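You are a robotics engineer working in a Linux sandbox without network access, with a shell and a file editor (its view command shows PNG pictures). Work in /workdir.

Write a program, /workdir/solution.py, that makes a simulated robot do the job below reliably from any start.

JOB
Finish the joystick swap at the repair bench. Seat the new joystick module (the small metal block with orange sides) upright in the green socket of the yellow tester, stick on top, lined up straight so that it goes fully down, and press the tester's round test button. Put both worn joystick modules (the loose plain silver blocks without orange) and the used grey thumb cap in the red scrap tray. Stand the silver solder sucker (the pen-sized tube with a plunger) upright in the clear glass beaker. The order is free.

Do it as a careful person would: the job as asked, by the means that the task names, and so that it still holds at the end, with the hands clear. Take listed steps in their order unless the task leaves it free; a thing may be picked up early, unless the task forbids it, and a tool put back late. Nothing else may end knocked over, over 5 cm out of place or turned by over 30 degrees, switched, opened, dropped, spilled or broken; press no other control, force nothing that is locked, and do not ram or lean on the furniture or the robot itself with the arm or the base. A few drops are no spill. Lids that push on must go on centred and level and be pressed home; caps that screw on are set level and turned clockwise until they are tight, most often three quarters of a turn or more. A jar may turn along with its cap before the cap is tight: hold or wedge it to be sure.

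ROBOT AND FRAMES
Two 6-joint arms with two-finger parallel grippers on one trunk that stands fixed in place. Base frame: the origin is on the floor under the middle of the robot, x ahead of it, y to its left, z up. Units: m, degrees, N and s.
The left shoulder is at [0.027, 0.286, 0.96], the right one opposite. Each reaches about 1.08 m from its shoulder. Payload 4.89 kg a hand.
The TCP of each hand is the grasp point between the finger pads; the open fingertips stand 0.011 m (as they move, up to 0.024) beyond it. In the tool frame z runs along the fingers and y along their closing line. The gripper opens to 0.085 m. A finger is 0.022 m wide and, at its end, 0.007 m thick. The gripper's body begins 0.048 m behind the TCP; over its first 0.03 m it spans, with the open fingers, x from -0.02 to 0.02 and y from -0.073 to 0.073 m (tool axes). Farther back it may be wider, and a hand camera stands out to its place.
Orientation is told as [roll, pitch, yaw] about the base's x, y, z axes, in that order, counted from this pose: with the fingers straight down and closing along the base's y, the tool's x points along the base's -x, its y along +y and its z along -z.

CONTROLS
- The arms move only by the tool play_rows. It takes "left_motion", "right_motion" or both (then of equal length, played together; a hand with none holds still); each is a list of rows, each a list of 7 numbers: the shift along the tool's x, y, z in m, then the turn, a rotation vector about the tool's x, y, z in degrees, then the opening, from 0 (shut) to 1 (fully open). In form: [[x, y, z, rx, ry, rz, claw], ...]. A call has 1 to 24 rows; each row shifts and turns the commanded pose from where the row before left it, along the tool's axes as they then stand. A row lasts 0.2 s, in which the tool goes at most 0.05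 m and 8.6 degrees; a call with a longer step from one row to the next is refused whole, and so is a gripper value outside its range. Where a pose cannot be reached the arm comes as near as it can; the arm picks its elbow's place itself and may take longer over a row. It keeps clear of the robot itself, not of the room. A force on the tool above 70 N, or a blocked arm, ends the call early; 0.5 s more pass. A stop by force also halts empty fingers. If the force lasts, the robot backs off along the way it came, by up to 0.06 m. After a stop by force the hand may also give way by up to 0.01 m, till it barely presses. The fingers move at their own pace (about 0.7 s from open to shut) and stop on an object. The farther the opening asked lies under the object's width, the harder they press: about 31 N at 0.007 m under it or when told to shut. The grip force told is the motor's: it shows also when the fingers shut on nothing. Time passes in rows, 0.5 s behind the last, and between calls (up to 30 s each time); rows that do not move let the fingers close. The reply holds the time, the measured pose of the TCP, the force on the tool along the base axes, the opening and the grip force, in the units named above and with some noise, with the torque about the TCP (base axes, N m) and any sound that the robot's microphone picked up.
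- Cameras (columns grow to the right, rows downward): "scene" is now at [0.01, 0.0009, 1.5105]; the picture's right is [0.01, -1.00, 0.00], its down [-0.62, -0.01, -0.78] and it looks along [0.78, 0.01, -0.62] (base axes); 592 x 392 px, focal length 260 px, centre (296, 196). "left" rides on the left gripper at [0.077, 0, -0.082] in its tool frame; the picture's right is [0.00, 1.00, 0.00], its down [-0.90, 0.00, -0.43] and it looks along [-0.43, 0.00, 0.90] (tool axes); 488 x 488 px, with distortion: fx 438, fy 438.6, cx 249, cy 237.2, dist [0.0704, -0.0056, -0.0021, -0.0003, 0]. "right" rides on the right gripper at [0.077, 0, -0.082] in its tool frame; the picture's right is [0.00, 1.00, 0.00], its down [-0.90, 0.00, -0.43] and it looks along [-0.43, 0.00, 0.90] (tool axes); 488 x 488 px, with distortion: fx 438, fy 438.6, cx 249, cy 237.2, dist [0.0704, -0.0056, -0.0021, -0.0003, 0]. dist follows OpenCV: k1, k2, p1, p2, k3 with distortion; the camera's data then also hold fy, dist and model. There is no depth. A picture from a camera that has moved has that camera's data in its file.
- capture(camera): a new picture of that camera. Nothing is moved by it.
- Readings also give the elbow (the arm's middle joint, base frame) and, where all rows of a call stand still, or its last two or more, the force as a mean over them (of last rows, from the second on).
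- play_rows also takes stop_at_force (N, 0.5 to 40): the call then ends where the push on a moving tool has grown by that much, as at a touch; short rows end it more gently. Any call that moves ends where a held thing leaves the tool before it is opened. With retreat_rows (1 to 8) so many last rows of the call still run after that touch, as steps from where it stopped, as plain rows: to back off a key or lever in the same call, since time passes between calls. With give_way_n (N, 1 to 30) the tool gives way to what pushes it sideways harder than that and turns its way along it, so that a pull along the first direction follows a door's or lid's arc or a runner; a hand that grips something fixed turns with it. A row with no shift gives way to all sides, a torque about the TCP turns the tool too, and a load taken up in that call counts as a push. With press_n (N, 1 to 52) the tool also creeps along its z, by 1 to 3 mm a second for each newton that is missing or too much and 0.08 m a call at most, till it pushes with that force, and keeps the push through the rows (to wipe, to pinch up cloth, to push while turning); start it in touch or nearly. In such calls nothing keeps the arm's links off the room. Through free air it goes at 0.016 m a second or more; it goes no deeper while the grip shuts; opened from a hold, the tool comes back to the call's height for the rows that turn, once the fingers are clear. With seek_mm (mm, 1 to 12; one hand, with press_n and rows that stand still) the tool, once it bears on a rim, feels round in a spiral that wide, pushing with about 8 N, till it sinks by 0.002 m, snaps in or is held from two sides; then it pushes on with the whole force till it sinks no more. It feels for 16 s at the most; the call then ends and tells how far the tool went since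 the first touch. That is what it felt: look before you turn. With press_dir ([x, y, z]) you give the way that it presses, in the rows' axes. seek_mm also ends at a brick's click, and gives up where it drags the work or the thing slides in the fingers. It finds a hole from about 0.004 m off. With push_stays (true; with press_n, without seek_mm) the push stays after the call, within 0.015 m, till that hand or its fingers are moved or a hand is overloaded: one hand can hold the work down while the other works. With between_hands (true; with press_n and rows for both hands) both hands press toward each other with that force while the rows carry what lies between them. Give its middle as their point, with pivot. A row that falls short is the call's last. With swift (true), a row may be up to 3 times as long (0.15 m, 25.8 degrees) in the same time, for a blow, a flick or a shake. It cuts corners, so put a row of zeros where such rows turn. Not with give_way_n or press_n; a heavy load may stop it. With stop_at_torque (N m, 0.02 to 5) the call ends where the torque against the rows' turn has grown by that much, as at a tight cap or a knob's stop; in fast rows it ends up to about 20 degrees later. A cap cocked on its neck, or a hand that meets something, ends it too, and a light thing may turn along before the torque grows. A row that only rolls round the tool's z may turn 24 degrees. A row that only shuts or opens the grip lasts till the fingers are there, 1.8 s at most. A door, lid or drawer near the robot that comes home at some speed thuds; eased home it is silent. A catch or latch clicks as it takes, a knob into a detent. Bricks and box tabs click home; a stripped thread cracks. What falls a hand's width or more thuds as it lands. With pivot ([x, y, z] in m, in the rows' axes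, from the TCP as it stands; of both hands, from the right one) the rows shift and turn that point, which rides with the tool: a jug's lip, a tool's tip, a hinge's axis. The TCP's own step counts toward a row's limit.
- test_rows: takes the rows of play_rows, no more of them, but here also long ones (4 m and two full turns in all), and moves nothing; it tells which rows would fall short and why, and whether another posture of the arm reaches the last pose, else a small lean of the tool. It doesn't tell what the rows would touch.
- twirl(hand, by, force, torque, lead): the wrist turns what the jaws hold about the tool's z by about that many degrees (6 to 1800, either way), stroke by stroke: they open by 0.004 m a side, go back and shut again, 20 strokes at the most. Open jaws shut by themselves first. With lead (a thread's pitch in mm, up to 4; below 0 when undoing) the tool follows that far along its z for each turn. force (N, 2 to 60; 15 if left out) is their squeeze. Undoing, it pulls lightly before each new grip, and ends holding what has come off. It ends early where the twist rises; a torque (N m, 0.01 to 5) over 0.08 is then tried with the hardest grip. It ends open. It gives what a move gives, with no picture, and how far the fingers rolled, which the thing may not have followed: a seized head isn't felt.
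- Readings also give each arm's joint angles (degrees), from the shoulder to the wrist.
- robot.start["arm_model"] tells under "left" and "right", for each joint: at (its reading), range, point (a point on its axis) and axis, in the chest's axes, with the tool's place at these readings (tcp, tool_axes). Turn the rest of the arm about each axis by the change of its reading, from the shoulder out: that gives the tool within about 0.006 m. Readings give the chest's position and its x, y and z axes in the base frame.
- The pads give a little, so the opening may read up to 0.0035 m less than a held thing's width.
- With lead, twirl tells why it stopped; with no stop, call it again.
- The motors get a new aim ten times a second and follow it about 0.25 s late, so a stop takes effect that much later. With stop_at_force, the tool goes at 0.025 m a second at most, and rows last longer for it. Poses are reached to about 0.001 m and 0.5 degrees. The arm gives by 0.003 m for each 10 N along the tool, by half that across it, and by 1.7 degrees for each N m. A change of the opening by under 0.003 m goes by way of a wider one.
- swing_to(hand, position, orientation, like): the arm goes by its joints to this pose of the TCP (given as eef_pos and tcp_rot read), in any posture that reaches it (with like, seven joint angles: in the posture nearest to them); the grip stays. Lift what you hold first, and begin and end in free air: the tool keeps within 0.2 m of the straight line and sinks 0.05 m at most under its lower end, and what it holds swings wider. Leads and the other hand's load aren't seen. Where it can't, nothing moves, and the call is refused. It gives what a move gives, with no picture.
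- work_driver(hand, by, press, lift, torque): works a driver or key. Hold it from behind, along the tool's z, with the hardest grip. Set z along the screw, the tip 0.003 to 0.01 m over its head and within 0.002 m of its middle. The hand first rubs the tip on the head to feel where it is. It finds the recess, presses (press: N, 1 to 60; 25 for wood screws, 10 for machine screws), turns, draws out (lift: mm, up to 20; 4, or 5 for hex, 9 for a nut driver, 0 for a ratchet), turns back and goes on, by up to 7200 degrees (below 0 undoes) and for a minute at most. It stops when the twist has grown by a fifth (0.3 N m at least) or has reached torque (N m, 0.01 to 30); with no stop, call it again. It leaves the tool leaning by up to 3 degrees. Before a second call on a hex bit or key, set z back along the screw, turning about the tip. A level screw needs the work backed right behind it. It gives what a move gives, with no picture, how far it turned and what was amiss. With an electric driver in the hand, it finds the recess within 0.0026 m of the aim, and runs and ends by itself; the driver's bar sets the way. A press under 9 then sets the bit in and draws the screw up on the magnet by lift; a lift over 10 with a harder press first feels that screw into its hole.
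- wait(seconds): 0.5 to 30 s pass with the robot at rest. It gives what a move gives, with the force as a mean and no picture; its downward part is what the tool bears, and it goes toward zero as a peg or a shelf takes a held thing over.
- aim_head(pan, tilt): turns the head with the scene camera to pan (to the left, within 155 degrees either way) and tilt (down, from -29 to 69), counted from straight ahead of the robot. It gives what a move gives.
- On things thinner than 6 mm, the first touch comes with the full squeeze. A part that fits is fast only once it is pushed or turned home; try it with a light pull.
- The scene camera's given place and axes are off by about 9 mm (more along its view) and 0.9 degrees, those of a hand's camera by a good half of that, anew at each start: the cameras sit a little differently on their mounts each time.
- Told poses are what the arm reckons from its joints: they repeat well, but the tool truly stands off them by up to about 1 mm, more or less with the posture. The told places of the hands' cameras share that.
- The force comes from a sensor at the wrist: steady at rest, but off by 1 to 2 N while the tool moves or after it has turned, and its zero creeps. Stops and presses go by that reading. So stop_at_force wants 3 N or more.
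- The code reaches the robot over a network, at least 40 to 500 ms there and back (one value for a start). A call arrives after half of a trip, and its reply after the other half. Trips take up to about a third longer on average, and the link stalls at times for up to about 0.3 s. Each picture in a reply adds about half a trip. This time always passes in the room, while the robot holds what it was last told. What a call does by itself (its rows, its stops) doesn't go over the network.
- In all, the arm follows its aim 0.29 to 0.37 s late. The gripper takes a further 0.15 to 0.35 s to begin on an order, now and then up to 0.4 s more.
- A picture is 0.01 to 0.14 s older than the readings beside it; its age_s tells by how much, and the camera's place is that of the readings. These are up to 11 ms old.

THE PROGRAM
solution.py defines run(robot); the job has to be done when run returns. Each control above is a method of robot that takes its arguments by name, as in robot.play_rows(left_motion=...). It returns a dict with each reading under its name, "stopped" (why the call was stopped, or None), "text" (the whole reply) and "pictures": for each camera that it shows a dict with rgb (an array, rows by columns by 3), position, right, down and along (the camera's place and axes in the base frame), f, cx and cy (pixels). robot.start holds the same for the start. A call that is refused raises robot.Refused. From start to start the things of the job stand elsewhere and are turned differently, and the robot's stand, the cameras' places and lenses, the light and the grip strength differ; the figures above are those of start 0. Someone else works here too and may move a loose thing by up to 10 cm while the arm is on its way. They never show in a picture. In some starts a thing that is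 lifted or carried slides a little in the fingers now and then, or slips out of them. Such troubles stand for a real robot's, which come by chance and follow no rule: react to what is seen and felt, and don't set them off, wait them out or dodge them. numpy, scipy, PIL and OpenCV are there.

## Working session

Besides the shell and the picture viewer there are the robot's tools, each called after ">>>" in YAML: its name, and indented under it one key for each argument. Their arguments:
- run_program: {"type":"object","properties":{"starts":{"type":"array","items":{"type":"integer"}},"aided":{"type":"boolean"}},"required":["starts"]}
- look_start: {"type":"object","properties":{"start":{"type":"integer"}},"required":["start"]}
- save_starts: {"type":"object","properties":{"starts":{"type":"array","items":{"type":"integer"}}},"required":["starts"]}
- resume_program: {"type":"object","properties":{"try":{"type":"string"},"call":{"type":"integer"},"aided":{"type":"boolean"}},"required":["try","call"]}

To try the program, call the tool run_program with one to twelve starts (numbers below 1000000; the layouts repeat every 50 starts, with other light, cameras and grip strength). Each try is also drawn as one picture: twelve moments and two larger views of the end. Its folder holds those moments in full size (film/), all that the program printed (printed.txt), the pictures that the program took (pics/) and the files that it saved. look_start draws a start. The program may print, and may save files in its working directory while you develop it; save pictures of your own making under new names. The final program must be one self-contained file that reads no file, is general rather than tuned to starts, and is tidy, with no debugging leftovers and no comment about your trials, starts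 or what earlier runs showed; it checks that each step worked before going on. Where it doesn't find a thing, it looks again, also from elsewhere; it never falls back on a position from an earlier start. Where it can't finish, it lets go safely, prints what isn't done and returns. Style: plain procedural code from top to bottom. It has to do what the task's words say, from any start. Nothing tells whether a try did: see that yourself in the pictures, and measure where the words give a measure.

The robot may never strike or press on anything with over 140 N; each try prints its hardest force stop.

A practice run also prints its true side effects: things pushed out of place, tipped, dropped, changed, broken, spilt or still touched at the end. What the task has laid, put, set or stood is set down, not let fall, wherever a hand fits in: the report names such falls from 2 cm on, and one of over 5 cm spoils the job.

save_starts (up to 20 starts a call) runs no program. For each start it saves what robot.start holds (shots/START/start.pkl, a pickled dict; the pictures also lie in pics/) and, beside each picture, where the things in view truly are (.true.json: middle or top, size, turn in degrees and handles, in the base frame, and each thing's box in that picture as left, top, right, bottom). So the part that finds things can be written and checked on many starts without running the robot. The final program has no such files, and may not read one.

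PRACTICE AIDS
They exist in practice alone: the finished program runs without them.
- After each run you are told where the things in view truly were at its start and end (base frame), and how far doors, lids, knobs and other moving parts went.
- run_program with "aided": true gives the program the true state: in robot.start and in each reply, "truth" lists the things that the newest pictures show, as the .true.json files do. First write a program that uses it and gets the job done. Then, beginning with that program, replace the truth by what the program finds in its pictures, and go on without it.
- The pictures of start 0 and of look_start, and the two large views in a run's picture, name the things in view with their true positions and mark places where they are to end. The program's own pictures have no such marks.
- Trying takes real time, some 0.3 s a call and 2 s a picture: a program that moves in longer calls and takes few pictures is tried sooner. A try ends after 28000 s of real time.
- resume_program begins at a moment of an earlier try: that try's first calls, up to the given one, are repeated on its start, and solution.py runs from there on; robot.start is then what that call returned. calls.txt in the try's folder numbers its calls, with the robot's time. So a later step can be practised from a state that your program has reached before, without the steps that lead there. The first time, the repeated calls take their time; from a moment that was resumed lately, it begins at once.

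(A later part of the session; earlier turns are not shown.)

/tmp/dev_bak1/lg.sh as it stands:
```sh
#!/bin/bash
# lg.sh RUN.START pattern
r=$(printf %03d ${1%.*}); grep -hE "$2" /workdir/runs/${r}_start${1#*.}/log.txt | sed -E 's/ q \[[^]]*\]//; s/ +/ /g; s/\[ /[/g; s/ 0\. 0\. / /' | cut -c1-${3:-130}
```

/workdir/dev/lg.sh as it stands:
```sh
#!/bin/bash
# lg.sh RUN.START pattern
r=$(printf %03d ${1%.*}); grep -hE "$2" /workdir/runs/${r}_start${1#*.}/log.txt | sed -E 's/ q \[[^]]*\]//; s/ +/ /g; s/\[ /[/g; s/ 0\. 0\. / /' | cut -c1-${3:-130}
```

>>> run_program:
  starts: [37,38,39,40,41,42,43,44,45,46,47,48]
  aided: true

```text
start 37: the program ran to its end; ended at 341 s after 184 calls; force stops 0; side effects: none; picture: runs/020_start37/film.png
truly, at the start (base frame, m): new joystick module middle [0.583, 0.268, 0.861], turned -99.0 degrees; tester socket top [0.52, 0.208, 0.878], turned -90.0 degrees; drift tester test button middle [0.498, 0.148, 0.88], slid to -0.0 (shut 0.0, open 0.002); worn joystick module middle [0.862, -0.099, 0.866], turned -114.0 degrees; scrap tray top [0.62, -0.121, 0.852], turned -77.0 degrees; worn joystick module middle [0.668, -0.032, 0.857], turned -90.0 degrees; used thumb cap middle [0.415, 0.198, 0.859], turned 114.0 degrees; solder sucker middle [0.808, -0.133, 0.865], turned -82.0 degrees; water beaker middle [0.366, -0.007, 0.897], turned 98.0 degrees; stick drift tester middle [0.52, 0.17, 0.867], turned -90.0 degrees; scrap tray middle [0.62, -0.121, 0.867], turned -77.0 degrees; tweezers middle [0.691, 0.182, 0.853], turned -90.0 degrees; tweezers leg middle [0.696, 0.18, 0.853], turned to -0.0 degrees (shut 0.0, open 4.0); solder sucker plunger middle [0.698, -0.149, 0.865], slid to -0.0 (shut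 0.0, open 0.036); pry tool middle [0.716, 0.195, 0.852], turned -94.0 degrees; solder sucker release button middle [0.753, -0.141, 0.876], slid to -0.0 (shut 0.0, open 0.002)
truly, at the end (base frame, m): new joystick module middle [0.52, 0.208, 0.889], turned -91.0 degrees; tester socket top [0.52, 0.208, 0.878], turned -90.0 degrees; worn joystick module middle [0.614, -0.095, 0.863], turned -78.0 degrees; scrap tray top [0.62, -0.121, 0.852], turned -77.0 degrees; worn joystick module middle [0.62, -0.121, 0.859], turned -77.0 degrees; used thumb cap middle [0.627, -0.15, 0.861], turned 173.0 degrees; solder sucker middle [0.359, -0.004, 0.922], turned -96.0 degrees; water beaker middle [0.366, -0.007, 0.897], turned 98.0 degrees
truly, parts that move: drift tester test button slides from 0 (shut) to 2 (open) mm: -0 at the start, -0 to 1.4 on the way, -0 at the end; tweezers leg turns from 0 (shut) to 4 (open) degrees: -0 at the start, -0 to -0 on the way, -0 at the end; solder sucker plunger slides from 0 (shut) to 36 (open) mm: -0 at the start, -0 to -0 on the way, -0 at the end; solder sucker release button slides from 0 (shut) to 2 (open) mm: -0 at the start, -0 to -0 on the way, -0 at the end; holder cradle turns from 0 (shut) to 40 (open) degrees: -0 at the start, -0 to -0 on the way, -0 at the end; long holder jaw slides from 0 (shut) to 8 (open) mm: 0 at the start, 0 to 0 on the way, 0 at the end; long jaw clamp screw turns from 0 (shut) to 720 (open) degrees: 1.3 at the start, 1.3 to 1.3 on the way, 1.3 at the end; short jaw clamp screw turns from 0 (shut) to 63 (open) degrees: 1.5 at the start, 1.5 to 1.5 on the way, 1.5 at the end
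The job is done.

start 38: the program ran to its end; ended at 382 s after 188 calls; force stops 0; side effects: none; picture: runs/020_start38/film.png
truly, at the start (base frame, m): new joystick module middle [0.613, -0.025, 0.861], turned 91.0 degrees; tester socket top [0.52, 0.158, 0.878], turned -90.0 degrees; drift tester test button middle [0.498, 0.098, 0.88], slid to -0.0 (shut 0.0, open 0.002); worn joystick module middle [0.862, -0.149, 0.866], turned -114.0 degrees; scrap tray top [0.572, -0.187, 0.852], turned -66.0 degrees; worn joystick module middle [0.668, -0.082, 0.857], turned -90.0 degrees; used thumb cap middle [0.36, -0.028, 0.859], turned 91.0 degrees; solder sucker middle [0.808, -0.183, 0.865], turned -82.0 degrees; water beaker middle [0.422, -0.113, 0.897], turned 124.0 degrees; scrap tray middle [0.572, -0.187, 0.867], turned -66.0 degrees; solder sucker plunger middle [0.698, -0.199, 0.865], slid to -0.0 (shut 0.0, open 0.036); stick drift tester middle [0.52, 0.12, 0.867], turned -90.0 degrees; solder sucker release button middle [0.753, -0.191, 0.876], slid to -0.0 (shut 0.0, open 0.002); forceps arm middle [0.799, -0.231, 0.857], turned to 0.0 degrees (shut 0.0, open 32.0); ring forceps middle [0.811, -0.212, 0.857], turned -90.0 degrees; joystick carton middle [0.786, -0.137, 0.866], turned -92.0 degrees
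truly, at the end (base frame, m): new joystick module middle [0.521, 0.158, 0.889], turned -90.0 degrees; tester socket top [0.52, 0.158, 0.878], turned -90.0 degrees; drift tester test button middle [0.498, 0.098, 0.88], slid to -0.0 (shut 0.0, open 0.002); worn joystick module middle [0.562, -0.162, 0.863], turned 114.0 degrees; scrap tray top [0.572, -0.187, 0.852], turned -66.0 degrees; worn joystick module middle [0.572, -0.187, 0.859], turned -156.0 degrees; used thumb cap middle [0.584, -0.212, 0.861], turned 41.0 degrees; solder sucker middle [0.38, -0.163, 0.921], turned -105.0 degrees; water beaker middle [0.388, -0.168, 0.897], turned 124.0 degrees; solder sucker plunger middle [0.331, -0.141, 1.019], slid to -0.0 (shut 0.0, open 0.036); solder sucker release button middle [0.366, -0.154, 0.975], slid to -0.0 (shut 0.0, open 0.002); board brush middle [0.645, 0.6, 0.867], turned -10.0 degrees
truly, parts that move: drift tester test button slides from 0 (shut) to 2 (open) mm: -0 at the start, -0 to 1.4 on the way, -0 at the end; solder sucker plunger slides from 0 (shut) to 36 (open) mm: -0 at the start, -0 to -0 on the way, -0 at the end; solder sucker release button slides from 0 (shut) to 2 (open) mm: -0 at the start, -0 to -0 on the way, -0 at the end; forceps arm turns from 0 (shut) to 32 (open) degrees: 0 at the start, 0 to 0 on the way, -0 at the end; tweezers leg turns from 0 (shut) to 4 (open) degrees: -0 at the start, -0 to -0 on the way, -0 at the end; holder cradle turns from 0 (shut) to 40 (open) degrees: -0 at the start, -0 to -0 on the way, -0 at the end; long jaw clamp screw turns from 0 (shut) to 720 (open) degrees: 1.3 at the start, 1.3 to 1.3 on the way, 1.3 at the end; long holder jaw slides from 0 (shut) to 8 (open) mm: 0 at the start, 0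 to 0 on the way, 0 at the end
The job is done.

start 39: the program ran to its end; ended at 431 s after 209 calls; force stops 0; side effects: none; picture: runs/020_start39/film.png
truly, at the start (base frame, m): new joystick module middle [0.629, 0.035, 0.861], turned 83.0 degrees; tester socket top [0.52, 0.108, 0.878], turned -90.0 degrees; drift tester test button middle [0.498, 0.048, 0.88], slid to -0.0 (shut 0.0, open 0.002); worn joystick module middle [0.862, -0.199, 0.866], turned -114.0 degrees; scrap tray top [0.573, -0.191, 0.852], turned 103.0 degrees; worn joystick module middle [0.668, -0.132, 0.857], turned -90.0 degrees; used thumb cap middle [0.543, -0.059, 0.859], turned 130.0 degrees; solder sucker middle [0.808, -0.233, 0.865], turned -82.0 degrees; water beaker middle [0.444, -0.156, 0.897], turned 119.0 degrees; scrap tray middle [0.573, -0.191, 0.867], turned 103.0 degrees; solder sucker plunger middle [0.698, -0.249, 0.865], slid to -0.0 (shut 0.0, open 0.036); stick drift tester middle [0.52, 0.07, 0.867], turned -90.0 degrees; solder sucker release button middle [0.753, -0.241, 0.876], slid to -0.0 (shut 0.0, open 0.002)
truly, at the end (base frame, m): new joystick module middle [0.521, 0.107, 0.889], turned -90.0 degrees; tester socket top [0.52, 0.106, 0.878], turned -90.0 degrees; worn joystick module middle [0.566, -0.165, 0.863], turned 104.0 degrees; scrap tray top [0.573, -0.191, 0.852], turned 103.0 degrees; worn joystick module middle [0.573, -0.192, 0.859], turned -167.0 degrees; used thumb cap middle [0.579, -0.217, 0.861], turned 54.0 degrees; solder sucker middle [0.437, -0.15, 0.921], turned -115.0 degrees; water beaker middle [0.444, -0.156, 0.897], turned 119.0 degrees; solder sucker plunger middle [0.391, -0.123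, 1.019], slid to -0.0 (shut 0.0, open 0.036); board brush middle [0.645, 0.55, 0.867], turned -10.0 degrees; solder sucker release button middle [0.423, -0.14, 0.975], slid to -0.0 (shut 0.0, open 0.002)
truly, parts that move: drift tester test button slides from 0 (shut) to 2 (open) mm: -0 at the start, -0 to 1.4 on the way, -0 at the end; solder sucker plunger slides from 0 (shut) to 36 (open) mm: -0 at the start, -0 to -0 on the way, -0 at the end; solder sucker release button slides from 0 (shut) to 2 (open) mm: -0 at the start, -0 to -0 on the way, -0 at the end; tweezers leg turns from 0 (shut) to 4 (open) degrees: -0 at the start, -0 to -0 on the way, -0 at the end; long jaw clamp screw turns from 0 (shut) to 720 (open) degrees: 1.3 at the start, 1.3 to 1.3 on the way, 1.3 at the end; long holder jaw slides from 0 (shut) to 8 (open) mm: 0 at the start, 0 to 0 on the way, 0 at the end; holder cradle turns from 0 (shut) to 40 (open) degrees: -0 at the start, -0 to -0 on the way, -0 at the end; forceps arm turns from 0 (shut) to 32 (open) degrees: 0 at the start, 0 to 0 on the way, 0 at the end
The job is done.

start 40: the program ran to its end; ended at 399 s after 189 calls; force stops 0; side effects: none; picture: runs/020_start40/film.png
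truly, at the start (base frame, m): new joystick module middle [0.7, -0.018, 0.861], turned 81.0 degrees; tester socket top [0.52, 0.108, 0.878], turned -90.0 degrees; drift tester test button middle [0.498, 0.048, 0.88], slid to -0.0 (shut 0.0, open 0.002); worn joystick module middle [0.862, -0.199, 0.866], turned -114.0 degrees; scrap tray top [0.577, -0.24, 0.852], turned -34.0 degrees; worn joystick module middle [0.668, -0.132, 0.857], turned -90.0 degrees; used thumb cap middle [0.358, 0.136, 0.859], turned -39.0 degrees; solder sucker middle [0.808, -0.233, 0.865], turned -82.0 degrees; water beaker middle [0.375, -0.044, 0.897], turned -9.0 degrees; scrap tray middle [0.577, -0.24, 0.867], turned -34.0 degrees; solder sucker plunger middle [0.698, -0.249, 0.865], slid to -0.0 (shut 0.0, open 0.036); solder sucker release button middle [0.753, -0.241, 0.876], slid to -0.0 (shut 0.0, open 0.002); stick drift tester middle [0.52, 0.07, 0.867], turned -90.0 degrees; joystick carton middle [0.786, -0.187, 0.866], turned -92.0 degrees; ring forceps middle [0.811, -0.262, 0.857], turned -90.0 degrees; forceps arm middle [0.799, -0.281, 0.857], turned to 0.0 degrees (shut 0.0, open 32.0)
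truly, at the end (base frame, m): new joystick module middle [0.521, 0.108, 0.889], turned -90.0 degrees; tester socket top [0.52, 0.108, 0.878], turned -90.0 degrees; drift tester test button middle [0.498, 0.048, 0.88], slid to -0.0 (shut 0.0, open 0.002); worn joystick module middle [0.555, -0.225, 0.863], turned 146.0 degrees; scrap tray top [0.577, -0.24, 0.852], turned -34.0 degrees; worn joystick module middle [0.578, -0.241, 0.859], turned -124.0 degrees; used thumb cap middle [0.598, -0.256, 0.861], turned -117.0 degrees; solder sucker middle [0.368, -0.043, 0.92], turned -98.0 degrees; water beaker middle [0.375, -0.044, 0.897], turned -9.0 degrees; board brush middle [0.645, 0.55, 0.867], turned -10.0 degrees
truly, parts that move: drift tester test button slides from 0 (shut) to 2 (open) mm: -0 at the start, -0 to 1.4 on the way, -0 at the end; solder sucker plunger slides from 0 (shut) to 36 (open) mm: -0 at the start, -0 to -0 on the way, -0 at the end; solder sucker release button slides from 0 (shut) to 2 (open) mm: -0 at the start, -0 to -0 on the way, -0 at the end; forceps arm turns from 0 (shut) to 32 (open) degrees: 0 at the start, 0 to 0 on the way, 0 at the end; tweezers leg turns from 0 (shut) to 4 (open) degrees: -0 at the start, -0 to -0 on the way, -0 at the end; long jaw clamp screw turns from 0 (shut) to 720 (open) degrees: 1.3 at the start, 1.3 to 1.3 on the way, 1.3 at the end; long holder jaw slides from 0 (shut) to 8 (open) mm: 0 at the start, 0 to 0 on the way, 0 at the end; short jaw clamp screw turns from 0 (shut) to 63 (open) degrees: 1.5 at the start, 1.5 to 1.5 on the way, 1.5 at the end
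The job is done.

start 41: the program ran to its end; ended at 354 s after 189 calls; force stops 0; side effects: none; picture: runs/020_start41/film.png
truly, at the start (base frame, m): new joystick module middle [0.549, 0.073, 0.861], turned 60.0 degrees; tester socket top [0.52, 0.208, 0.878], turned -90.0 degrees; drift tester test button middle [0.498, 0.148, 0.88], slid to -0.0 (shut 0.0, open 0.002); worn joystick module middle [0.862, -0.099, 0.866], turned -114.0 degrees; scrap tray top [0.579, -0.163, 0.852], turned 76.0 degrees; worn joystick module middle [0.668, -0.032, 0.857], turned -90.0 degrees; used thumb cap middle [0.517, 0.025, 0.859], turned -139.0 degrees; solder sucker middle [0.808, -0.133, 0.865], turned -82.0 degrees; water beaker middle [0.393, -0.097, 0.897], turned -69.0 degrees; stick drift tester middle [0.52, 0.17, 0.867], turned -90.0 degrees; tweezers middle [0.691, 0.182, 0.853], turned -90.0 degrees; tweezers leg middle [0.696, 0.18, 0.853], turned to -0.0 degrees (shut 0.0, open 4.0); pry tool middle [0.716, 0.195, 0.852], turned -94.0 degrees; controller chassis middle [0.833, 0.05, 0.928], turned -90.0 degrees; scrap tray middle [0.579, -0.163, 0.867], turned 76.0 degrees; controller front shell middle [0.789, 0.038, 0.871], turned -90.0 degrees
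truly, at the end (base frame, m): tester socket top [0.52, 0.208, 0.878], turned -90.0 degrees; worn joystick module middle [0.586, -0.136, 0.863], turned -104.0 degrees; scrap tray top [0.579, -0.163, 0.852], turned 76.0 degrees; worn joystick module middle [0.579, -0.162, 0.859], turned -14.0 degrees; used thumb cap middle [0.572, -0.192, 0.861], turned -93.0 degrees; solder sucker middle [0.386, -0.099, 0.921], turned -113.0 degrees; water beaker middle [0.394, -0.098, 0.897], turned -69.0 degrees
truly, parts that move: drift tester test button slides from 0 (shut) to 2 (open) mm: -0 at the start, -0 to 1.3 on the way, -0 at the end; tweezers leg turns from 0 (shut) to 4 (open) degrees: -0 at the start, -0 to -0 on the way, -0 at the end; long jaw clamp screw turns from 0 (shut) to 720 (open) degrees: 1.3 at the start, 1.3 to 1.3 on the way, 1.3 at the end; holder cradle turns from 0 (shut) to 40 (open) degrees: -0 at the start, -0 to -0 on the way, -0 at the end; long holder jaw slides from 0 (shut) to 8 (open) mm: 0 at the start, 0 to 0 on the way, 0 at the end; solder sucker plunger slides from 0 (shut) to 36 (open) mm: -0 at the start, -0 to -0 on the way, -0 at the end; solder sucker release button slides from 0 (shut) to 2 (open) mm: -0 at the start, -0 to -0 on the way, -0 at the end; short jaw clamp screw turns from 0 (shut) to 63 (open) degrees: 1.5 at the start, 1.5 to 1.5 on the way, 1.5 at the end
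The job is done.

start 42: the program ran to its end; ended at 361 s after 182 calls; force stops 0; side effects: none; picture: runs/020_start42/film.png
truly, at the start (base frame, m): new joystick module middle [0.57, -0.072, 0.861], turned 178.0 degrees; tester socket top [0.47, 0.158, 0.878], turned -90.0 degrees; drift tester test button middle [0.448, 0.098, 0.88], slid to -0.0 (shut 0.0, open 0.002); worn joystick module middle [0.812, -0.149, 0.866], turned -114.0 degrees; scrap tray top [0.539, -0.2, 0.852], turned -70.0 degrees; worn joystick module middle [0.618, -0.082, 0.857], turned -90.0 degrees; used thumb cap middle [0.381, 0.078, 0.859], turned -103.0 degrees; solder sucker middle [0.758, -0.183, 0.865], turned -82.0 degrees; water beaker middle [0.324, -0.016, 0.897], turned -75.0 degrees; scrap tray middle [0.539, -0.2, 0.867], turned -70.0 degrees; solder sucker plunger middle [0.648, -0.199, 0.865], slid to -0.0 (shut 0.0, open 0.036); solder sucker release button middle [0.703, -0.191, 0.876], slid to -0.0 (shut 0.0, open 0.002); stick drift tester middle [0.47, 0.12, 0.867], turned -90.0 degrees; ring forceps middle [0.761, -0.212, 0.857], turned -90.0 degrees; forceps arm middle [0.749, -0.231, 0.857], turned to 0.0 degrees (shut 0.0, open 32.0); joystick carton middle [0.736, -0.137, 0.866], turned -92.0 degrees
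truly, at the end (base frame, m): tester socket top [0.47, 0.158, 0.878], turned -90.0 degrees; drift tester test button middle [0.448, 0.098, 0.88], slid to -0.0 (shut 0.0, open 0.002); worn joystick module middle [0.531, -0.175, 0.863], turned 111.0 degrees; scrap tray top [0.539, -0.2, 0.852], turned -70.0 degrees; worn joystick module middle [0.54, -0.199, 0.859], turned -159.0 degrees; used thumb cap middle [0.551, -0.23, 0.861], turned 82.0 degrees; solder sucker middle [0.317, -0.014, 0.922], turned -93.0 degrees; water beaker middle [0.324, -0.016, 0.897], turned -75.0 degrees; board brush middle [0.595, 0.6, 0.867], turned -10.0 degrees
truly, parts that move: drift tester test button slides from 0 (shut) to 2 (open) mm: -0 at the start, -0 to 1.4 on the way, -0 at the end; solder sucker plunger slides from 0 (shut) to 36 (open) mm: -0 at the start, -0 to -0 on the way, -0 at the end; solder sucker release button slides from 0 (shut) to 2 (open) mm: -0 at the start, -0 to -0 on the way, -0 at the end; forceps arm turns from 0 (shut) to 32 (open) degrees: 0 at the start, 0 to 0 on the way, -0 at the end; tweezers leg turns from 0 (shut) to 4 (open) degrees: -0 at the start, -0 to -0 on the way, -0 at the end; long jaw clamp screw turns from 0 (shut) to 720 (open) degrees: 1.3 at the start, 1.3 to 1.3 on the way, 1.3 at the end; holder cradle turns from 0 (shut) to 40 (open) degrees: -0 at the start, -0 to -0 on the way, -0 at the end; long holder jaw slides from 0 (shut) to 8 (open) mm: 0 at the start, 0 to 0 on the way, 0 at the end
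The job is done.

start 43: the program ran to its end; ended at 649 s after 325 calls; force stops 0; side effects: none; picture: runs/020_start43/film.png
truly, at the start (base frame, m): new joystick module middle [0.356, 0.001, 0.861], turned -138.0 degrees; tester socket top [0.47, 0.108, 0.878], turned -90.0 degrees; drift tester test button middle [0.448, 0.048, 0.88], slid to -0.0 (shut 0.0, open 0.002); worn joystick module middle [0.812, -0.199, 0.866], turned -114.0 degrees; scrap tray top [0.541, -0.271, 0.852], turned -79.0 degrees; worn joystick module middle [0.618, -0.132, 0.857], turned -90.0 degrees; used thumb cap middle [0.448, 0.168, 0.859], turned -170.0 degrees; solder sucker middle [0.758, -0.233, 0.865], turned -82.0 degrees; water beaker middle [0.348, -0.264, 0.897], turned 125.0 degrees; stick drift tester middle [0.47, 0.07, 0.867], turned -90.0 degrees; tweezers middle [0.641, 0.082, 0.853], turned -90.0 degrees; tweezers leg middle [0.646, 0.08, 0.853], turned to -0.0 degrees (shut 0.0, open 4.0); scrap tray middle [0.541, -0.271, 0.867], turned -79.0 degrees; pry tool middle [0.666, 0.095, 0.852], turned -94.0 degrees; solder sucker plunger middle [0.648, -0.249, 0.865], slid to -0.0 (shut 0.0, open 0.036); case screw middle [0.766, 0.197, 0.853], turned -148.0 degrees
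truly, at the end (base frame, m): new joystick module middle [0.47, 0.108, 0.889], turned -90.0 degrees; tester socket top [0.47, 0.108, 0.878], turned -90.0 degrees; drift tester test button middle [0.448, 0.048, 0.88], slid to -0.0 (shut 0.0, open 0.002); worn joystick module middle [0.537, -0.245, 0.863], turned 101.0 degrees; scrap tray top [0.541, -0.271, 0.852], turned -79.0 degrees; worn joystick module middle [0.541, -0.271, 0.859], turned -169.0 degrees; used thumb cap middle [0.547, -0.296, 0.861], turned 57.0 degrees; solder sucker middle [0.34, -0.261, 0.921], turned -129.0 degrees; water beaker middle [0.348, -0.265, 0.897], turned 125.0 degrees; solder sucker plunger middle [0.293, -0.234, 1.019], slid to -0.0 (shut 0.0, open 0.036); solder sucker release button middle [0.324, -0.254, 0.975], slid to -0.0 (shut 0.0, open 0.002)
truly, parts that move: drift tester test button slides from 0 (shut) to 2 (open) mm: -0 at the start, -0 to 1.3 on the way, -0 at the end; tweezers leg turns from 0 (shut) to 4 (open) degrees: -0 at the start, -0 to -0 on the way, -0 at the end; solder sucker plunger slides from 0 (shut) to 36 (open) mm: -0 at the start, -0 to -0 on the way, -0 at the end; long jaw clamp screw turns from 0 (shut) to 720 (open) degrees: 1.3 at the start, 1.3 to 1.3 on the way, 1.3 at the end; long holder jaw slides from 0 (shut) to 8 (open) mm: 0 at the start, 0 to 0 on the way, 0 at the end; forceps arm turns from 0 (shut) to 32 (open) degrees: 0 at the start, 0 to 0 on the way, 0 at the end; short jaw clamp screw turns from 0 (shut) to 63 (open) degrees: 1.5 at the start, 1.5 to 1.5 on the way, 1.5 at the end; tilt lock knob turns from 0 (shut) to 180 (open) degrees: 0 at the start, 0 to 0 on the way, 0 at the end
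Trouble: the new module left the fingers
Trouble: the module does not sit right in the socket
Trouble: the fingers did not get hold of the thumb cap
Trouble: nothing new lies in the tray
The job is done.

start 44: the program ran to its end; ended at 361 s after 183 calls; force stops 0; side effects: none; picture: runs/020_start44/film.png
truly, at the start (base frame, m): new joystick module middle [0.43, 0.128, 0.861], turned 111.0 degrees; tester socket top [0.52, 0.158, 0.878], turned -90.0 degrees; drift tester test button middle [0.498, 0.098, 0.88], slid to -0.0 (shut 0.0, open 0.002); worn joystick module middle [0.862, -0.149, 0.866], turned -114.0 degrees; scrap tray top [0.576, -0.101, 0.852], turned -113.0 degrees; worn joystick module middle [0.668, -0.082, 0.857], turned -90.0 degrees; used thumb cap middle [0.373, -0.021, 0.859], turned 130.0 degrees; solder sucker middle [0.808, -0.183, 0.865], turned -82.0 degrees; water beaker middle [0.378, -0.209, 0.897], turned -55.0 degrees; stick drift tester middle [0.52, 0.12, 0.867], turned -90.0 degrees; solder sucker plunger middle [0.698, -0.199, 0.865], slid to -0.0 (shut 0.0, open 0.036); solder sucker release button middle [0.753, -0.191, 0.876], slid to -0.0 (shut 0.0, open 0.002); scrap tray middle [0.576, -0.101, 0.867], turned -113.0 degrees; forceps arm middle [0.799, -0.231, 0.857], turned to 0.0 degrees (shut 0.0, open 32.0)
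truly, at the end (base frame, m): tester socket top [0.52, 0.158, 0.878], turned -90.0 degrees; scrap tray top [0.576, -0.101, 0.852], turned -113.0 degrees; used thumb cap middle [0.566, -0.127, 0.861], turned 167.0 degrees; solder sucker middle [0.373, -0.206, 0.921], turned -119.0 degrees; water beaker middle [0.378, -0.209, 0.897], turned -55.0 degrees; solder sucker plunger middle [0.324, -0.182, 1.019], slid to -0.0 (shut 0.0, open 0.036); solder sucker release button middle [0.357, -0.199, 0.975], slid to -0.0 (shut 0.0, open 0.002); board brush middle [0.645, 0.6, 0.867], turned -10.0 degrees
truly, parts that move: drift tester test button slides from 0 (shut) to 2 (open) mm: -0 at the start, -0 to 1.4 on the way, -0 at the end; solder sucker plunger slides from 0 (shut) to 36 (open) mm: -0 at the start, -0 to -0 on the way, -0 at the end; solder sucker release button slides from 0 (shut) to 2 (open) mm: -0 at the start, -0 to -0 on the way, -0 at the end; forceps arm turns from 0 (shut) to 32 (open) degrees: 0 at the start, 0 to 0 on the way, 0 at the end; tweezers leg turns from 0 (shut) to 4 (open) degrees: -0 at the start, -0 to -0 on the way, -0 at the end; holder cradle turns from 0 (shut) to 40 (open) degrees: -0 at the start, -0 to -0 on the way, -0 at the end; long jaw clamp screw turns from 0 (shut) to 720 (open) degrees: 1.3 at the start, 1.3 to 1.3 on the way, 1.3 at the end; long holder jaw slides from 0 (shut) to 8 (open) mm: 0 at the start, 0 to 0 on the way, 0 at the end
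The job is done.

start 45: the program ran to its end; ended at 376 s after 184 calls; force stops 0; side effects: none; picture: runs/020_start45/film.png
truly, at the start (base frame, m): new joystick module middle [0.416, 0.111, 0.861], turned 102.0 degrees; tester socket top [0.52, 0.208, 0.878], turned -90.0 degrees; drift tester test button middle [0.498, 0.148, 0.88], slid to -0.0 (shut 0.0, open 0.002); scrap tray top [0.63, -0.13, 0.852], turned 3.0 degrees; worn joystick module middle [0.668, -0.032, 0.857], turned -90.0 degrees; used thumb cap middle [0.358, 0.102, 0.859], turned 128.0 degrees; solder sucker middle [0.808, -0.133, 0.865], turned -82.0 degrees; water beaker middle [0.485, -0.103, 0.897], turned 132.0 degrees; scrap tray middle [0.63, -0.13, 0.867], turned 3.0 degrees; solder sucker plunger middle [0.698, -0.149, 0.865], slid to -0.0 (shut 0.0, open 0.036); stick drift tester middle [0.52, 0.17, 0.867], turned -90.0 degrees; solder sucker release button middle [0.753, -0.141, 0.876], slid to -0.0 (shut 0.0, open 0.002); forceps arm middle [0.799, -0.181, 0.857], turned to 0.0 degrees (shut 0.0, open 32.0); ring forceps middle [0.811, -0.162, 0.857], turned -90.0 degrees; joystick carton middle [0.786, -0.087, 0.866], turned -92.0 degrees; chip puller arm middle [0.863, -0.168, 0.86], turned to -0.0 degrees (shut 0.0, open 15.0)
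truly, at the end (base frame, m): tester socket top [0.52, 0.208, 0.878], turned -90.0 degrees; worn joystick module middle [0.659, -0.127, 0.863], turned -178.0 degrees; scrap tray top [0.63, -0.13, 0.852], turned 3.0 degrees; worn joystick module middle [0.63, -0.129, 0.859], turned -176.0 degrees; used thumb cap middle [0.603, -0.131, 0.861], turned 85.0 degrees; solder sucker middle [0.477, -0.101, 0.921], turned -120.0 degrees; water beaker middle [0.486, -0.104, 0.897], turned 132.0 degrees
truly, parts that move: drift tester test button slides from 0 (shut) to 2 (open) mm: -0 at the start, -0 to 1.4 on the way, -0 at the end; solder sucker plunger slides from 0 (shut) to 36 (open) mm: -0 at the start, -0 to -0 on the way, -0 at the end; solder sucker release button slides from 0 (shut) to 2 (open) mm: -0 at the start, -0 to -0 on the way, -0 at the end; forceps arm turns from 0 (shut) to 32 (open) degrees: 0 at the start, 0 to 0 on the way, 0 at the end; chip puller arm turns from 0 (shut) to 15 (open) degrees: -0 at the start, -0 to -0 on the way, -0 at the end; tweezers leg turns from 0 (shut) to 4 (open) degrees: -0 at the start, -0 to -0 on the way, -0 at the end; holder cradle turns from 0 (shut) to 40 (open) degrees: -0 at the start, -0 to -0 on the way, -0 at the end; long holder jaw slides from 0 (shut) to 8 (open) mm: 0 at the start, 0 to 0 on the way, 0 at the end
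The job is done.

start 46: the program ran to its end; ended at 421 s after 186 calls; force stops 0; side effects: none; picture: runs/020_start46/film.png
truly, at the start (base frame, m): new joystick module middle [0.37, -0.004, 0.861], turned -84.0 degrees; tester socket top [0.52, 0.108, 0.878], turned -90.0 degrees; drift tester test button middle [0.498, 0.048, 0.88], slid to -0.0 (shut 0.0, open 0.002); worn joystick module middle [0.862, -0.199, 0.866], turned -114.0 degrees; scrap tray top [0.407, -0.274, 0.852], turned -84.0 degrees; worn joystick module middle [0.668, -0.132, 0.857], turned -90.0 degrees; used thumb cap middle [0.594, 0.035, 0.859], turned -111.0 degrees; solder sucker middle [0.808, -0.233, 0.865], turned -82.0 degrees; water beaker middle [0.4, -0.142, 0.897], turned 40.0 degrees; stick drift tester middle [0.52, 0.07, 0.867], turned -90.0 degrees; scrap tray middle [0.407, -0.274, 0.867], turned -84.0 degrees; solder sucker plunger middle [0.698, -0.249, 0.865], slid to -0.0 (shut 0.0, open 0.036); solder sucker release button middle [0.753, -0.241, 0.876], slid to -0.0 (shut 0.0, open 0.002); tweezers middle [0.691, 0.082, 0.853], turned -90.0 degrees; tweezers leg middle [0.696, 0.08, 0.853], turned to -0.0 degrees (shut 0.0, open 4.0); pry tool middle [0.716, 0.095, 0.852], turned -94.0 degrees
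truly, at the end (base frame, m): new joystick module middle [0.521, 0.108, 0.889], turned -90.0 degrees; tester socket top [0.52, 0.108, 0.878], turned -90.0 degrees; drift tester test button middle [0.498, 0.048, 0.88], slid to -0.0 (shut 0.0, open 0.002); worn joystick module middle [0.405, -0.247, 0.863], turned -85.0 degrees; scrap tray top [0.407, -0.274, 0.852], turned -84.0 degrees; worn joystick module middle [0.408, -0.274, 0.859], turned -173.0 degrees; used thumb cap middle [0.41, -0.3, 0.861], turned 166.0 degrees; solder sucker middle [0.394, -0.138, 0.921], turned -109.0 degrees; water beaker middle [0.4, -0.142, 0.897], turned 40.0 degrees; scrap tray middle [0.407, -0.274, 0.867], turned -84.0 degrees; solder sucker plunger middle [0.343, -0.121, 1.019], slid to -0.0 (shut 0.0, open 0.036); board brush middle [0.645, 0.55, 0.867], turned -10.0 degrees; solder sucker release button middle [0.379, -0.133, 0.975], slid to -0.0 (shut 0.0, open 0.002)
truly, parts that move: drift tester test button slides from 0 (shut) to 2 (open) mm: -0 at the start, -0 to 1.4 on the way, -0 at the end; solder sucker plunger slides from 0 (shut) to 36 (open) mm: -0 at the start, -0 to -0 on the way, -0 at the end; solder sucker release button slides from 0 (shut) to 2 (open) mm: -0 at the start, -0 to -0 on the way, -0 at the end; tweezers leg turns from 0 (shut) to 4 (open) degrees: -0 at the start, -0 to -0 on the way, -0 at the end; long jaw clamp screw turns from 0 (shut) to 720 (open) degrees: 1.3 at the start, 1.3 to 1.3 on the way, 1.3 at the end; short jaw clamp screw turns from 0 (shut) to 63 (open) degrees: 1.5 at the start, 1.5 to 1.5 on the way, 1.5 at the end; tilt lock knob turns from 0 (shut) to 180 (open) degrees: 0 at the start, 0 to 0 on the way, 0 at the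 end; forceps arm turns from 0 (shut) to 32 (open) degrees: 0 at the start, 0 to 0 on the way, 0 at the end
The job is done.

start 47: the program ran to its end; ended at 500 s after 267 calls; force stops 0; side effects: none; picture: runs/020_start47/film.png
truly, at the start (base frame, m): new joystick module middle [0.419, -0.02, 0.861], turned 83.0 degrees; tester socket top [0.57, 0.158, 0.878], turned -90.0 degrees; drift tester test button middle [0.548, 0.098, 0.88], slid to -0.0 (shut 0.0, open 0.002); worn joystick module middle [0.912, -0.149, 0.866], turned -114.0 degrees; scrap tray top [0.517, -0.214, 0.852], turned 92.0 degrees; worn joystick module middle [0.718, -0.082, 0.857], turned -90.0 degrees; used thumb cap middle [0.619, -0.08, 0.859], turned 39.0 degrees; solder sucker middle [0.858, -0.183, 0.865], turned -82.0 degrees; water beaker middle [0.532, -0.092, 0.897], turned 122.0 degrees; stick drift tester middle [0.57, 0.12, 0.867], turned -90.0 degrees; scrap tray middle [0.517, -0.214, 0.867], turned 92.0 degrees
truly, at the end (base frame, m): new joystick module middle [0.57, 0.158, 0.889], turned -91.0 degrees; tester socket top [0.57, 0.158, 0.878], turned -90.0 degrees; worn joystick module middle [0.517, -0.186, 0.863], turned -88.0 degrees; scrap tray top [0.517, -0.214, 0.852], turned 92.0 degrees; worn joystick module middle [0.518, -0.213, 0.859], turned 2.0 degrees; used thumb cap middle [0.518, -0.242, 0.861], turned 116.0 degrees; solder sucker middle [0.524, -0.087, 0.921], turned -109.0 degrees; water beaker middle [0.532, -0.092, 0.897], turned 122.0 degrees
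truly, parts that move: drift tester test button slides from 0 (shut) to 2 (open) mm: -0 at the start, -0 to 1.5 on the way, -0 at the end; tweezers leg turns from 0 (shut) to 4 (open) degrees: -0 at the start, -0 to -0 on the way, -0 at the end; long jaw clamp screw turns from 0 (shut) to 720 (open) degrees: 1.3 at the start, 1.3 to 1.3 on the way, 1.3 at the end; long holder jaw slides from 0 (shut) to 8 (open) mm: 0 at the start, 0 to 0 on the way, 0 at the end; solder sucker plunger slides from 0 (shut) to 36 (open) mm: -0 at the start, -0 to -0 on the way, -0 at the end; forceps arm turns from 0 (shut) to 32 (open) degrees: 0 at the start, 0 to 0 on the way, -0 at the end; holder cradle turns from 0 (shut) to 40 (open) degrees: -0 at the start, -0 to -0 on the way, -0 at the end; solder sucker release button slides from 0 (shut) to 2 (open) mm: -0 at the start, -0 to -0 on the way, -0 at the end
Trouble: the held module and the socket cannot be made out
Trouble: the module does not sit right in the socket
Trouble: the new module left the fingers
Trouble: the module does not sit right in the socket
The job is done.

start 48: the program ran to its end; ended at 347 s after 180 calls; force stops 0; side effects: none; picture: runs/020_start48/film.png
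truly, at the start (base frame, m): new joystick module middle [0.391, 0.039, 0.861], turned -68.0 degrees; tester socket top [0.52, 0.158, 0.878], turned -90.0 degrees; drift tester test button middle [0.498, 0.098, 0.88], slid to -0.0 (shut 0.0, open 0.002); worn joystick module middle [0.862, -0.149, 0.866], turned -114.0 degrees; scrap tray top [0.594, -0.214, 0.852], turned -97.0 degrees; worn joystick module middle [0.668, -0.082, 0.857], turned -90.0 degrees; used thumb cap middle [0.383, 0.131, 0.859], turned 1.0 degrees; solder sucker middle [0.808, -0.183, 0.865], turned -82.0 degrees; water beaker middle [0.404, -0.082, 0.897], turned 109.0 degrees; stick drift tester middle [0.52, 0.12, 0.867], turned -90.0 degrees; scrap tray middle [0.594, -0.214, 0.867], turned -97.0 degrees; tweezers middle [0.691, 0.132, 0.853], turned -90.0 degrees; tweezers leg middle [0.696, 0.13, 0.853], turned to -0.0 degrees (shut 0.0, open 4.0); pry tool middle [0.716, 0.145, 0.852], turned -94.0 degrees; solder sucker plunger middle [0.698, -0.199, 0.865], slid to -0.0 (shut 0.0, open 0.036); solder sucker release button middle [0.753, -0.191, 0.876], slid to -0.0 (shut 0.0, open 0.002)
truly, at the end (base frame, m): new joystick module middle [0.52, 0.158, 0.889], turned -90.0 degrees; tester socket top [0.52, 0.158, 0.878], turned -90.0 degrees; drift tester test button middle [0.498, 0.098, 0.88], slid to -0.0 (shut 0.0, open 0.002); worn joystick module middle [0.599, -0.186, 0.863], turned -98.0 degrees; scrap tray top [0.594, -0.214, 0.852], turned -97.0 degrees; worn joystick module middle [0.595, -0.215, 0.859], turned -8.0 degrees; used thumb cap middle [0.591, -0.241, 0.861], turned 44.0 degrees; solder sucker middle [0.395, -0.079, 0.921], turned -113.0 degrees; water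 beaker middle [0.403, -0.082, 0.897], turned 108.0 degrees; board brush middle [0.645, 0.6, 0.867], turned -10.0 degrees
truly, parts that move: drift tester test button slides from 0 (shut) to 2 (open) mm: -0 at the start, -0 to 1.4 on the way, -0 at the end; tweezers leg turns from 0 (shut) to 4 (open) degrees: -0 at the start, -0 to -0 on the way, -0 at the end; solder sucker plunger slides from 0 (shut) to 36 (open) mm: -0 at the start, -0 to -0 on the way, -0 at the end; solder sucker release button slides from 0 (shut) to 2 (open) mm: -0 at the start, -0 to -0 on the way, -0 at the end; holder cradle turns from 0 (shut) to 40 (open) degrees: -0 at the start, -0 to -0 on the way, -0 at the end; long jaw clamp screw turns from 0 (shut) to 720 (open) degrees: 1.3 at the start, 1.3 to 1.3 on the way, 1.3 at the end; long holder jaw slides from 0 (shut) to 8 (open) mm: 0 at the start, 0 to 0 on the way, 0 at the end; forceps arm turns from 0 (shut) to 32 (open) degrees: 0 at the start, 0 to 0 on the way, 0 at the end
The job is done.
```

```bash
cd /workdir/dev; ./lg.sh 20.43 '.' 150 | awk '/TRUTH new/{c++} /locate new module/{f=1} f' | grep -vE 'capture|finds_in|^[0-9]+ play_rows [0-9.]+ (left|right) [12] \[' | head -60
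```

```text
> locate new module -> ([0.3557 0.0037 0.8609 219. ] .) 
> clearest -> [0.3565 0.0028 0.8833 39. ] 0.03186
58 play_rows 113.8 left 14 [0.3569, 0.0031, 1.0109] [-0.2, 0.1, 39.0] F [0.7, 2.7, -2.3] w 0.026 
59 play_rows 115.2 left 3 [0.3573, 0.0028, 0.9184] [-0.1, 0.1, 38.9] F [0.7, 2.8, -1.8] w 0.026 
> fit_plate -> ([0.3548 0.0032 0.8649 222.7168] 0.8281) 
62 play_rows 120.1 left 13 4.0 [0.3558, 0.002, 0.884] [-0.2, 0.1, 42.8] F [0.2, 0.2, 0.1] w 0.026 
64 play_rows 123.2 left 3 [0.3558, 0.0021, 0.9478] [-0.2, 0.1, 42.8] F [-0.3, 0.2, -0.5] w 0.0156 
65 play_rows 125.6 left 7 [0.4626, 0.102, 0.948] [0.2, 0.3, 87.1] F [0.9, 3.5, -2.4] w 0.0 stopped in row 7 (left hand): the held thing left the tool;
Trouble: the new module left the fingers
67 play_rows 130.0 left 12 [0.3533, 0.5213, 1.198] [-0.6, 0.0, -0.4] F [-0.3, -2.9, 2.7] w 0.0 
> attempt seat_module -> False 
69 play_rows 134.5 left 13 [0.4951, 0.0547, 1.065] [-0.2, 25.9, -26.9] F [-0.3, -5.4, 2.8] w 0.0852 
TRUTH new joystick module [0.541 0.06 0.858] 59.0 90
> locate tester -> ([0.4691 0.0701 0.8792 270. ] .) 
72 play_rows 137.7 left 4 [0.4516, 0.1159, 0.9773] [-0.3, -4.9, -26.2] F [-0.6, -4.4, 4.9] w 0.0852 
> fit_tester -> ([0.469 0.0702 0.8789 270.4283] 1 (. . .)) 
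> fit_plate -> ([0.462 0.112 0.8929 271.5029] 0.125) 
Trouble: the module does not sit right in the socket
75 play_rows 142.4 left 12 [0.352, 0.5198, 1.1989] [-0.4, 0.1, -0.2] F [0.4, -2.8, 1.9] w 0.0852 
> attempt check_socket -> False 
76 play_rows 145.9 left 13 [0.4982, 0.0546, 1.064] [-0.1, 25.5, -26.6] F [0.0, -5.8, 2.6] w 0.0852 
> locate tester -> ([0.4691 0.07 0.8792 270. ] .) 
80 play_rows 150.5 left 4 [0.5635, 0.0314, 1.064] [-0.7, 25.8, -51.3] F [-0.4, -6.9, 4.3] w 0.0852 
> locate new module -> ([0.5425 0.0583 0.8609 0. -90. 330. ] .) 
> clearest -> [0.5431 0.0593 0.8833 -30. ] 0.005498
> clearest -> [0.5425 0.0583 0.8813 -30. ] 0.003715
> clearest -> [0.3432 0.0254 0.8818 5.666 ] 0.04033
88 play_rows 162.5 left 6 [0.5423, 0.057, 1.0112] [-0.1, 0.0, -30.5] F [-0.8, -4.9, 4.1] w 0.0316 
89 play_rows 164.0 left 3 [0.5419, 0.057, 0.9222] [-0.1, 0.0, -30.5] F [-0.5, -4.9, 4.9] w 0.0316 
90 play_rows 169.1 left 21 4.0 [0.5415, 0.0573, 0.8816] [-0.1, 0.0, -30.5] F [0.2, -0.7, -0.1] w 0.0316 
92 play_rows 172.3 left 3 [0.5415, 0.0573, 0.9371] [-0.1, 0.1, -30.0] F [0.3, 0.3, -0.6] w 0.0204 
93 play_rows 174.9 left 9 [0.3424, 0.0255, 0.9377] [-0.1, -0.1, 5.4] F [1.0, 2.0, -2.0] w 0.0204 
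95 play_rows 181.8 left 24 3.0 [0.3428, 0.0251, 0.8818] [-0.1, 0.0, 5.4] F [-0.4, 0.6, 0.3] w 0.0204 stopped in row 24 (left hand): the force on the t
97 play_rows 185.1 left 4 [0.3423, 0.0257, 0.9323] [-0.1, -0.1, 5.4] F [0.5, 0.8, -0.4] w 0.0316 
99 play_rows 189.4 left 11 [0.5641, 0.0321, 1.0628] [-0.5, 25.3, -51.0] F [-1.5, -4.5, 2.0] w 0.0852 
TRUTH new joystick module [0.341 0.025 0.858] 95.0 90
101 play_rows 198.2 left 5 [0.3817, -0.0185, 1.0638] [-0.1, 25.7, -39.8] F [0.2, -4.2, 0.6] w 0.0852 
> locate new module -> ([0.3419 0.0244 0.8609 0. -90. 10. ] .) 
> clearest -> [0.3417 0.0255 0.8833 10. ] 0.03886
> clearest -> [0.3573 -0.0131 0.8748 0. 45. -84.611 ] 0.02426
111 play_rows 212.5 left 13 [0.332, 0.0229, 1.0118] [-0.3, -24.7, 9.7] F [-1.0, 2.5, -0.1] w 0.0319 
112 play_rows 213.9 left 3 [0.3308, 0.023, 0.9201] [-0.1, -24.7, 9.5] F [-1.1, 2.1, 0.9] w 0.0319 
113 play_rows 219.0 left 21 4.0 [0.3315, 0.0229, 0.8811] [-0.2, -24.6, 9.6] F [0.4, 0.4, -0.2] w 0.0319 
116 play_rows 226.8 left 21 [0.3564, -0.0127, 0.9259] [-0.8, 44.8, -85.7] F [-0.5, -7.4, 1.7] w 0.0208 
118 play_rows 233.2 left 24 3.0 [0.3566, -0.0131, 0.8794] [0.1, 45.0, -84.4] F [-0.1, -0.2, -0.4] w 0.0208 stopped in row 23 (left hand): the force on
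120 play_rows 236.5 left 4 [0.3601, -0.0487, 0.9148] [0.1, 44.9, -84.4] F [-0.1, -0.5, -0.5] w 0.0316 
121 play_rows 237.9 left 3 [0.3599, -0.0484, 1.012] [-0.4, 44.7, -84.9] F [-0.2, -0.8, -0.6] w 0.0316 
122 play_rows 240.6 left 9 [0.3682, 0.0034, 1.0639] [-0.3, 25.6, -38.6] F [1.4, 1.7, -2.3] w 0.0848 
TRUTH new joystick module [0.354 0.002 0.861] 8.0 0
> locate new module -> ([0.3524 0.0014 0.8609 6. ] .) 
> clearest -> [0.3523 0.0026 0.8833 6. ] 0.05086
132 play_rows 255.0 left 9 [0.3524, 0.0029, 1.012] [0.0, 0.4, 6.1] F [1.4, 5.6, -3.3] w 0.0264 
133 play_rows 256.4 left 3 [0.3515, 0.0031, 0.9185] [0.1, 0.2, 6.0] F [1.1, 6.1, -3.2] w 0.0264 
> fit_plate -> ([0.352 0.0009 0.8649 7.8522] 0.875) 
136 play_rows 261.2 left 13 4.0 [0.3513, 0.0019, 0.8836] [0.0, 0.2, 7.7] F [0.4, 0.1, 0.1] w 0.0264 
138 play_rows 264.3 left 3 [0.3513, 0.002, 0.9477] [0.0, 0.2, 7.7] F [0.6, -0.4, -0.4] w 0.0156 
139 play_rows 267.7 left 13 [0.4681, 0.1102, 0.9467] [-0.1, -0.3, -89.8] F [-1.0, -6.3, 5.2] w 0.0156 
141 play_rows 271.2 left 8 4.0 [0.4679, 0.1099, 0.9218] [-0.1, -0.3, -89.7] F [-0.1, 0.4, 0.1] w 0.0156 
TRUTH new joystick module [0.468 0.107 0.899] -90.0 2 inhand [0.0028 0.0001 -0.0228]
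> fit_tester -> ([0.4694 0.0704 0.8792 270.4257] 0.525 (. . .)) 
```

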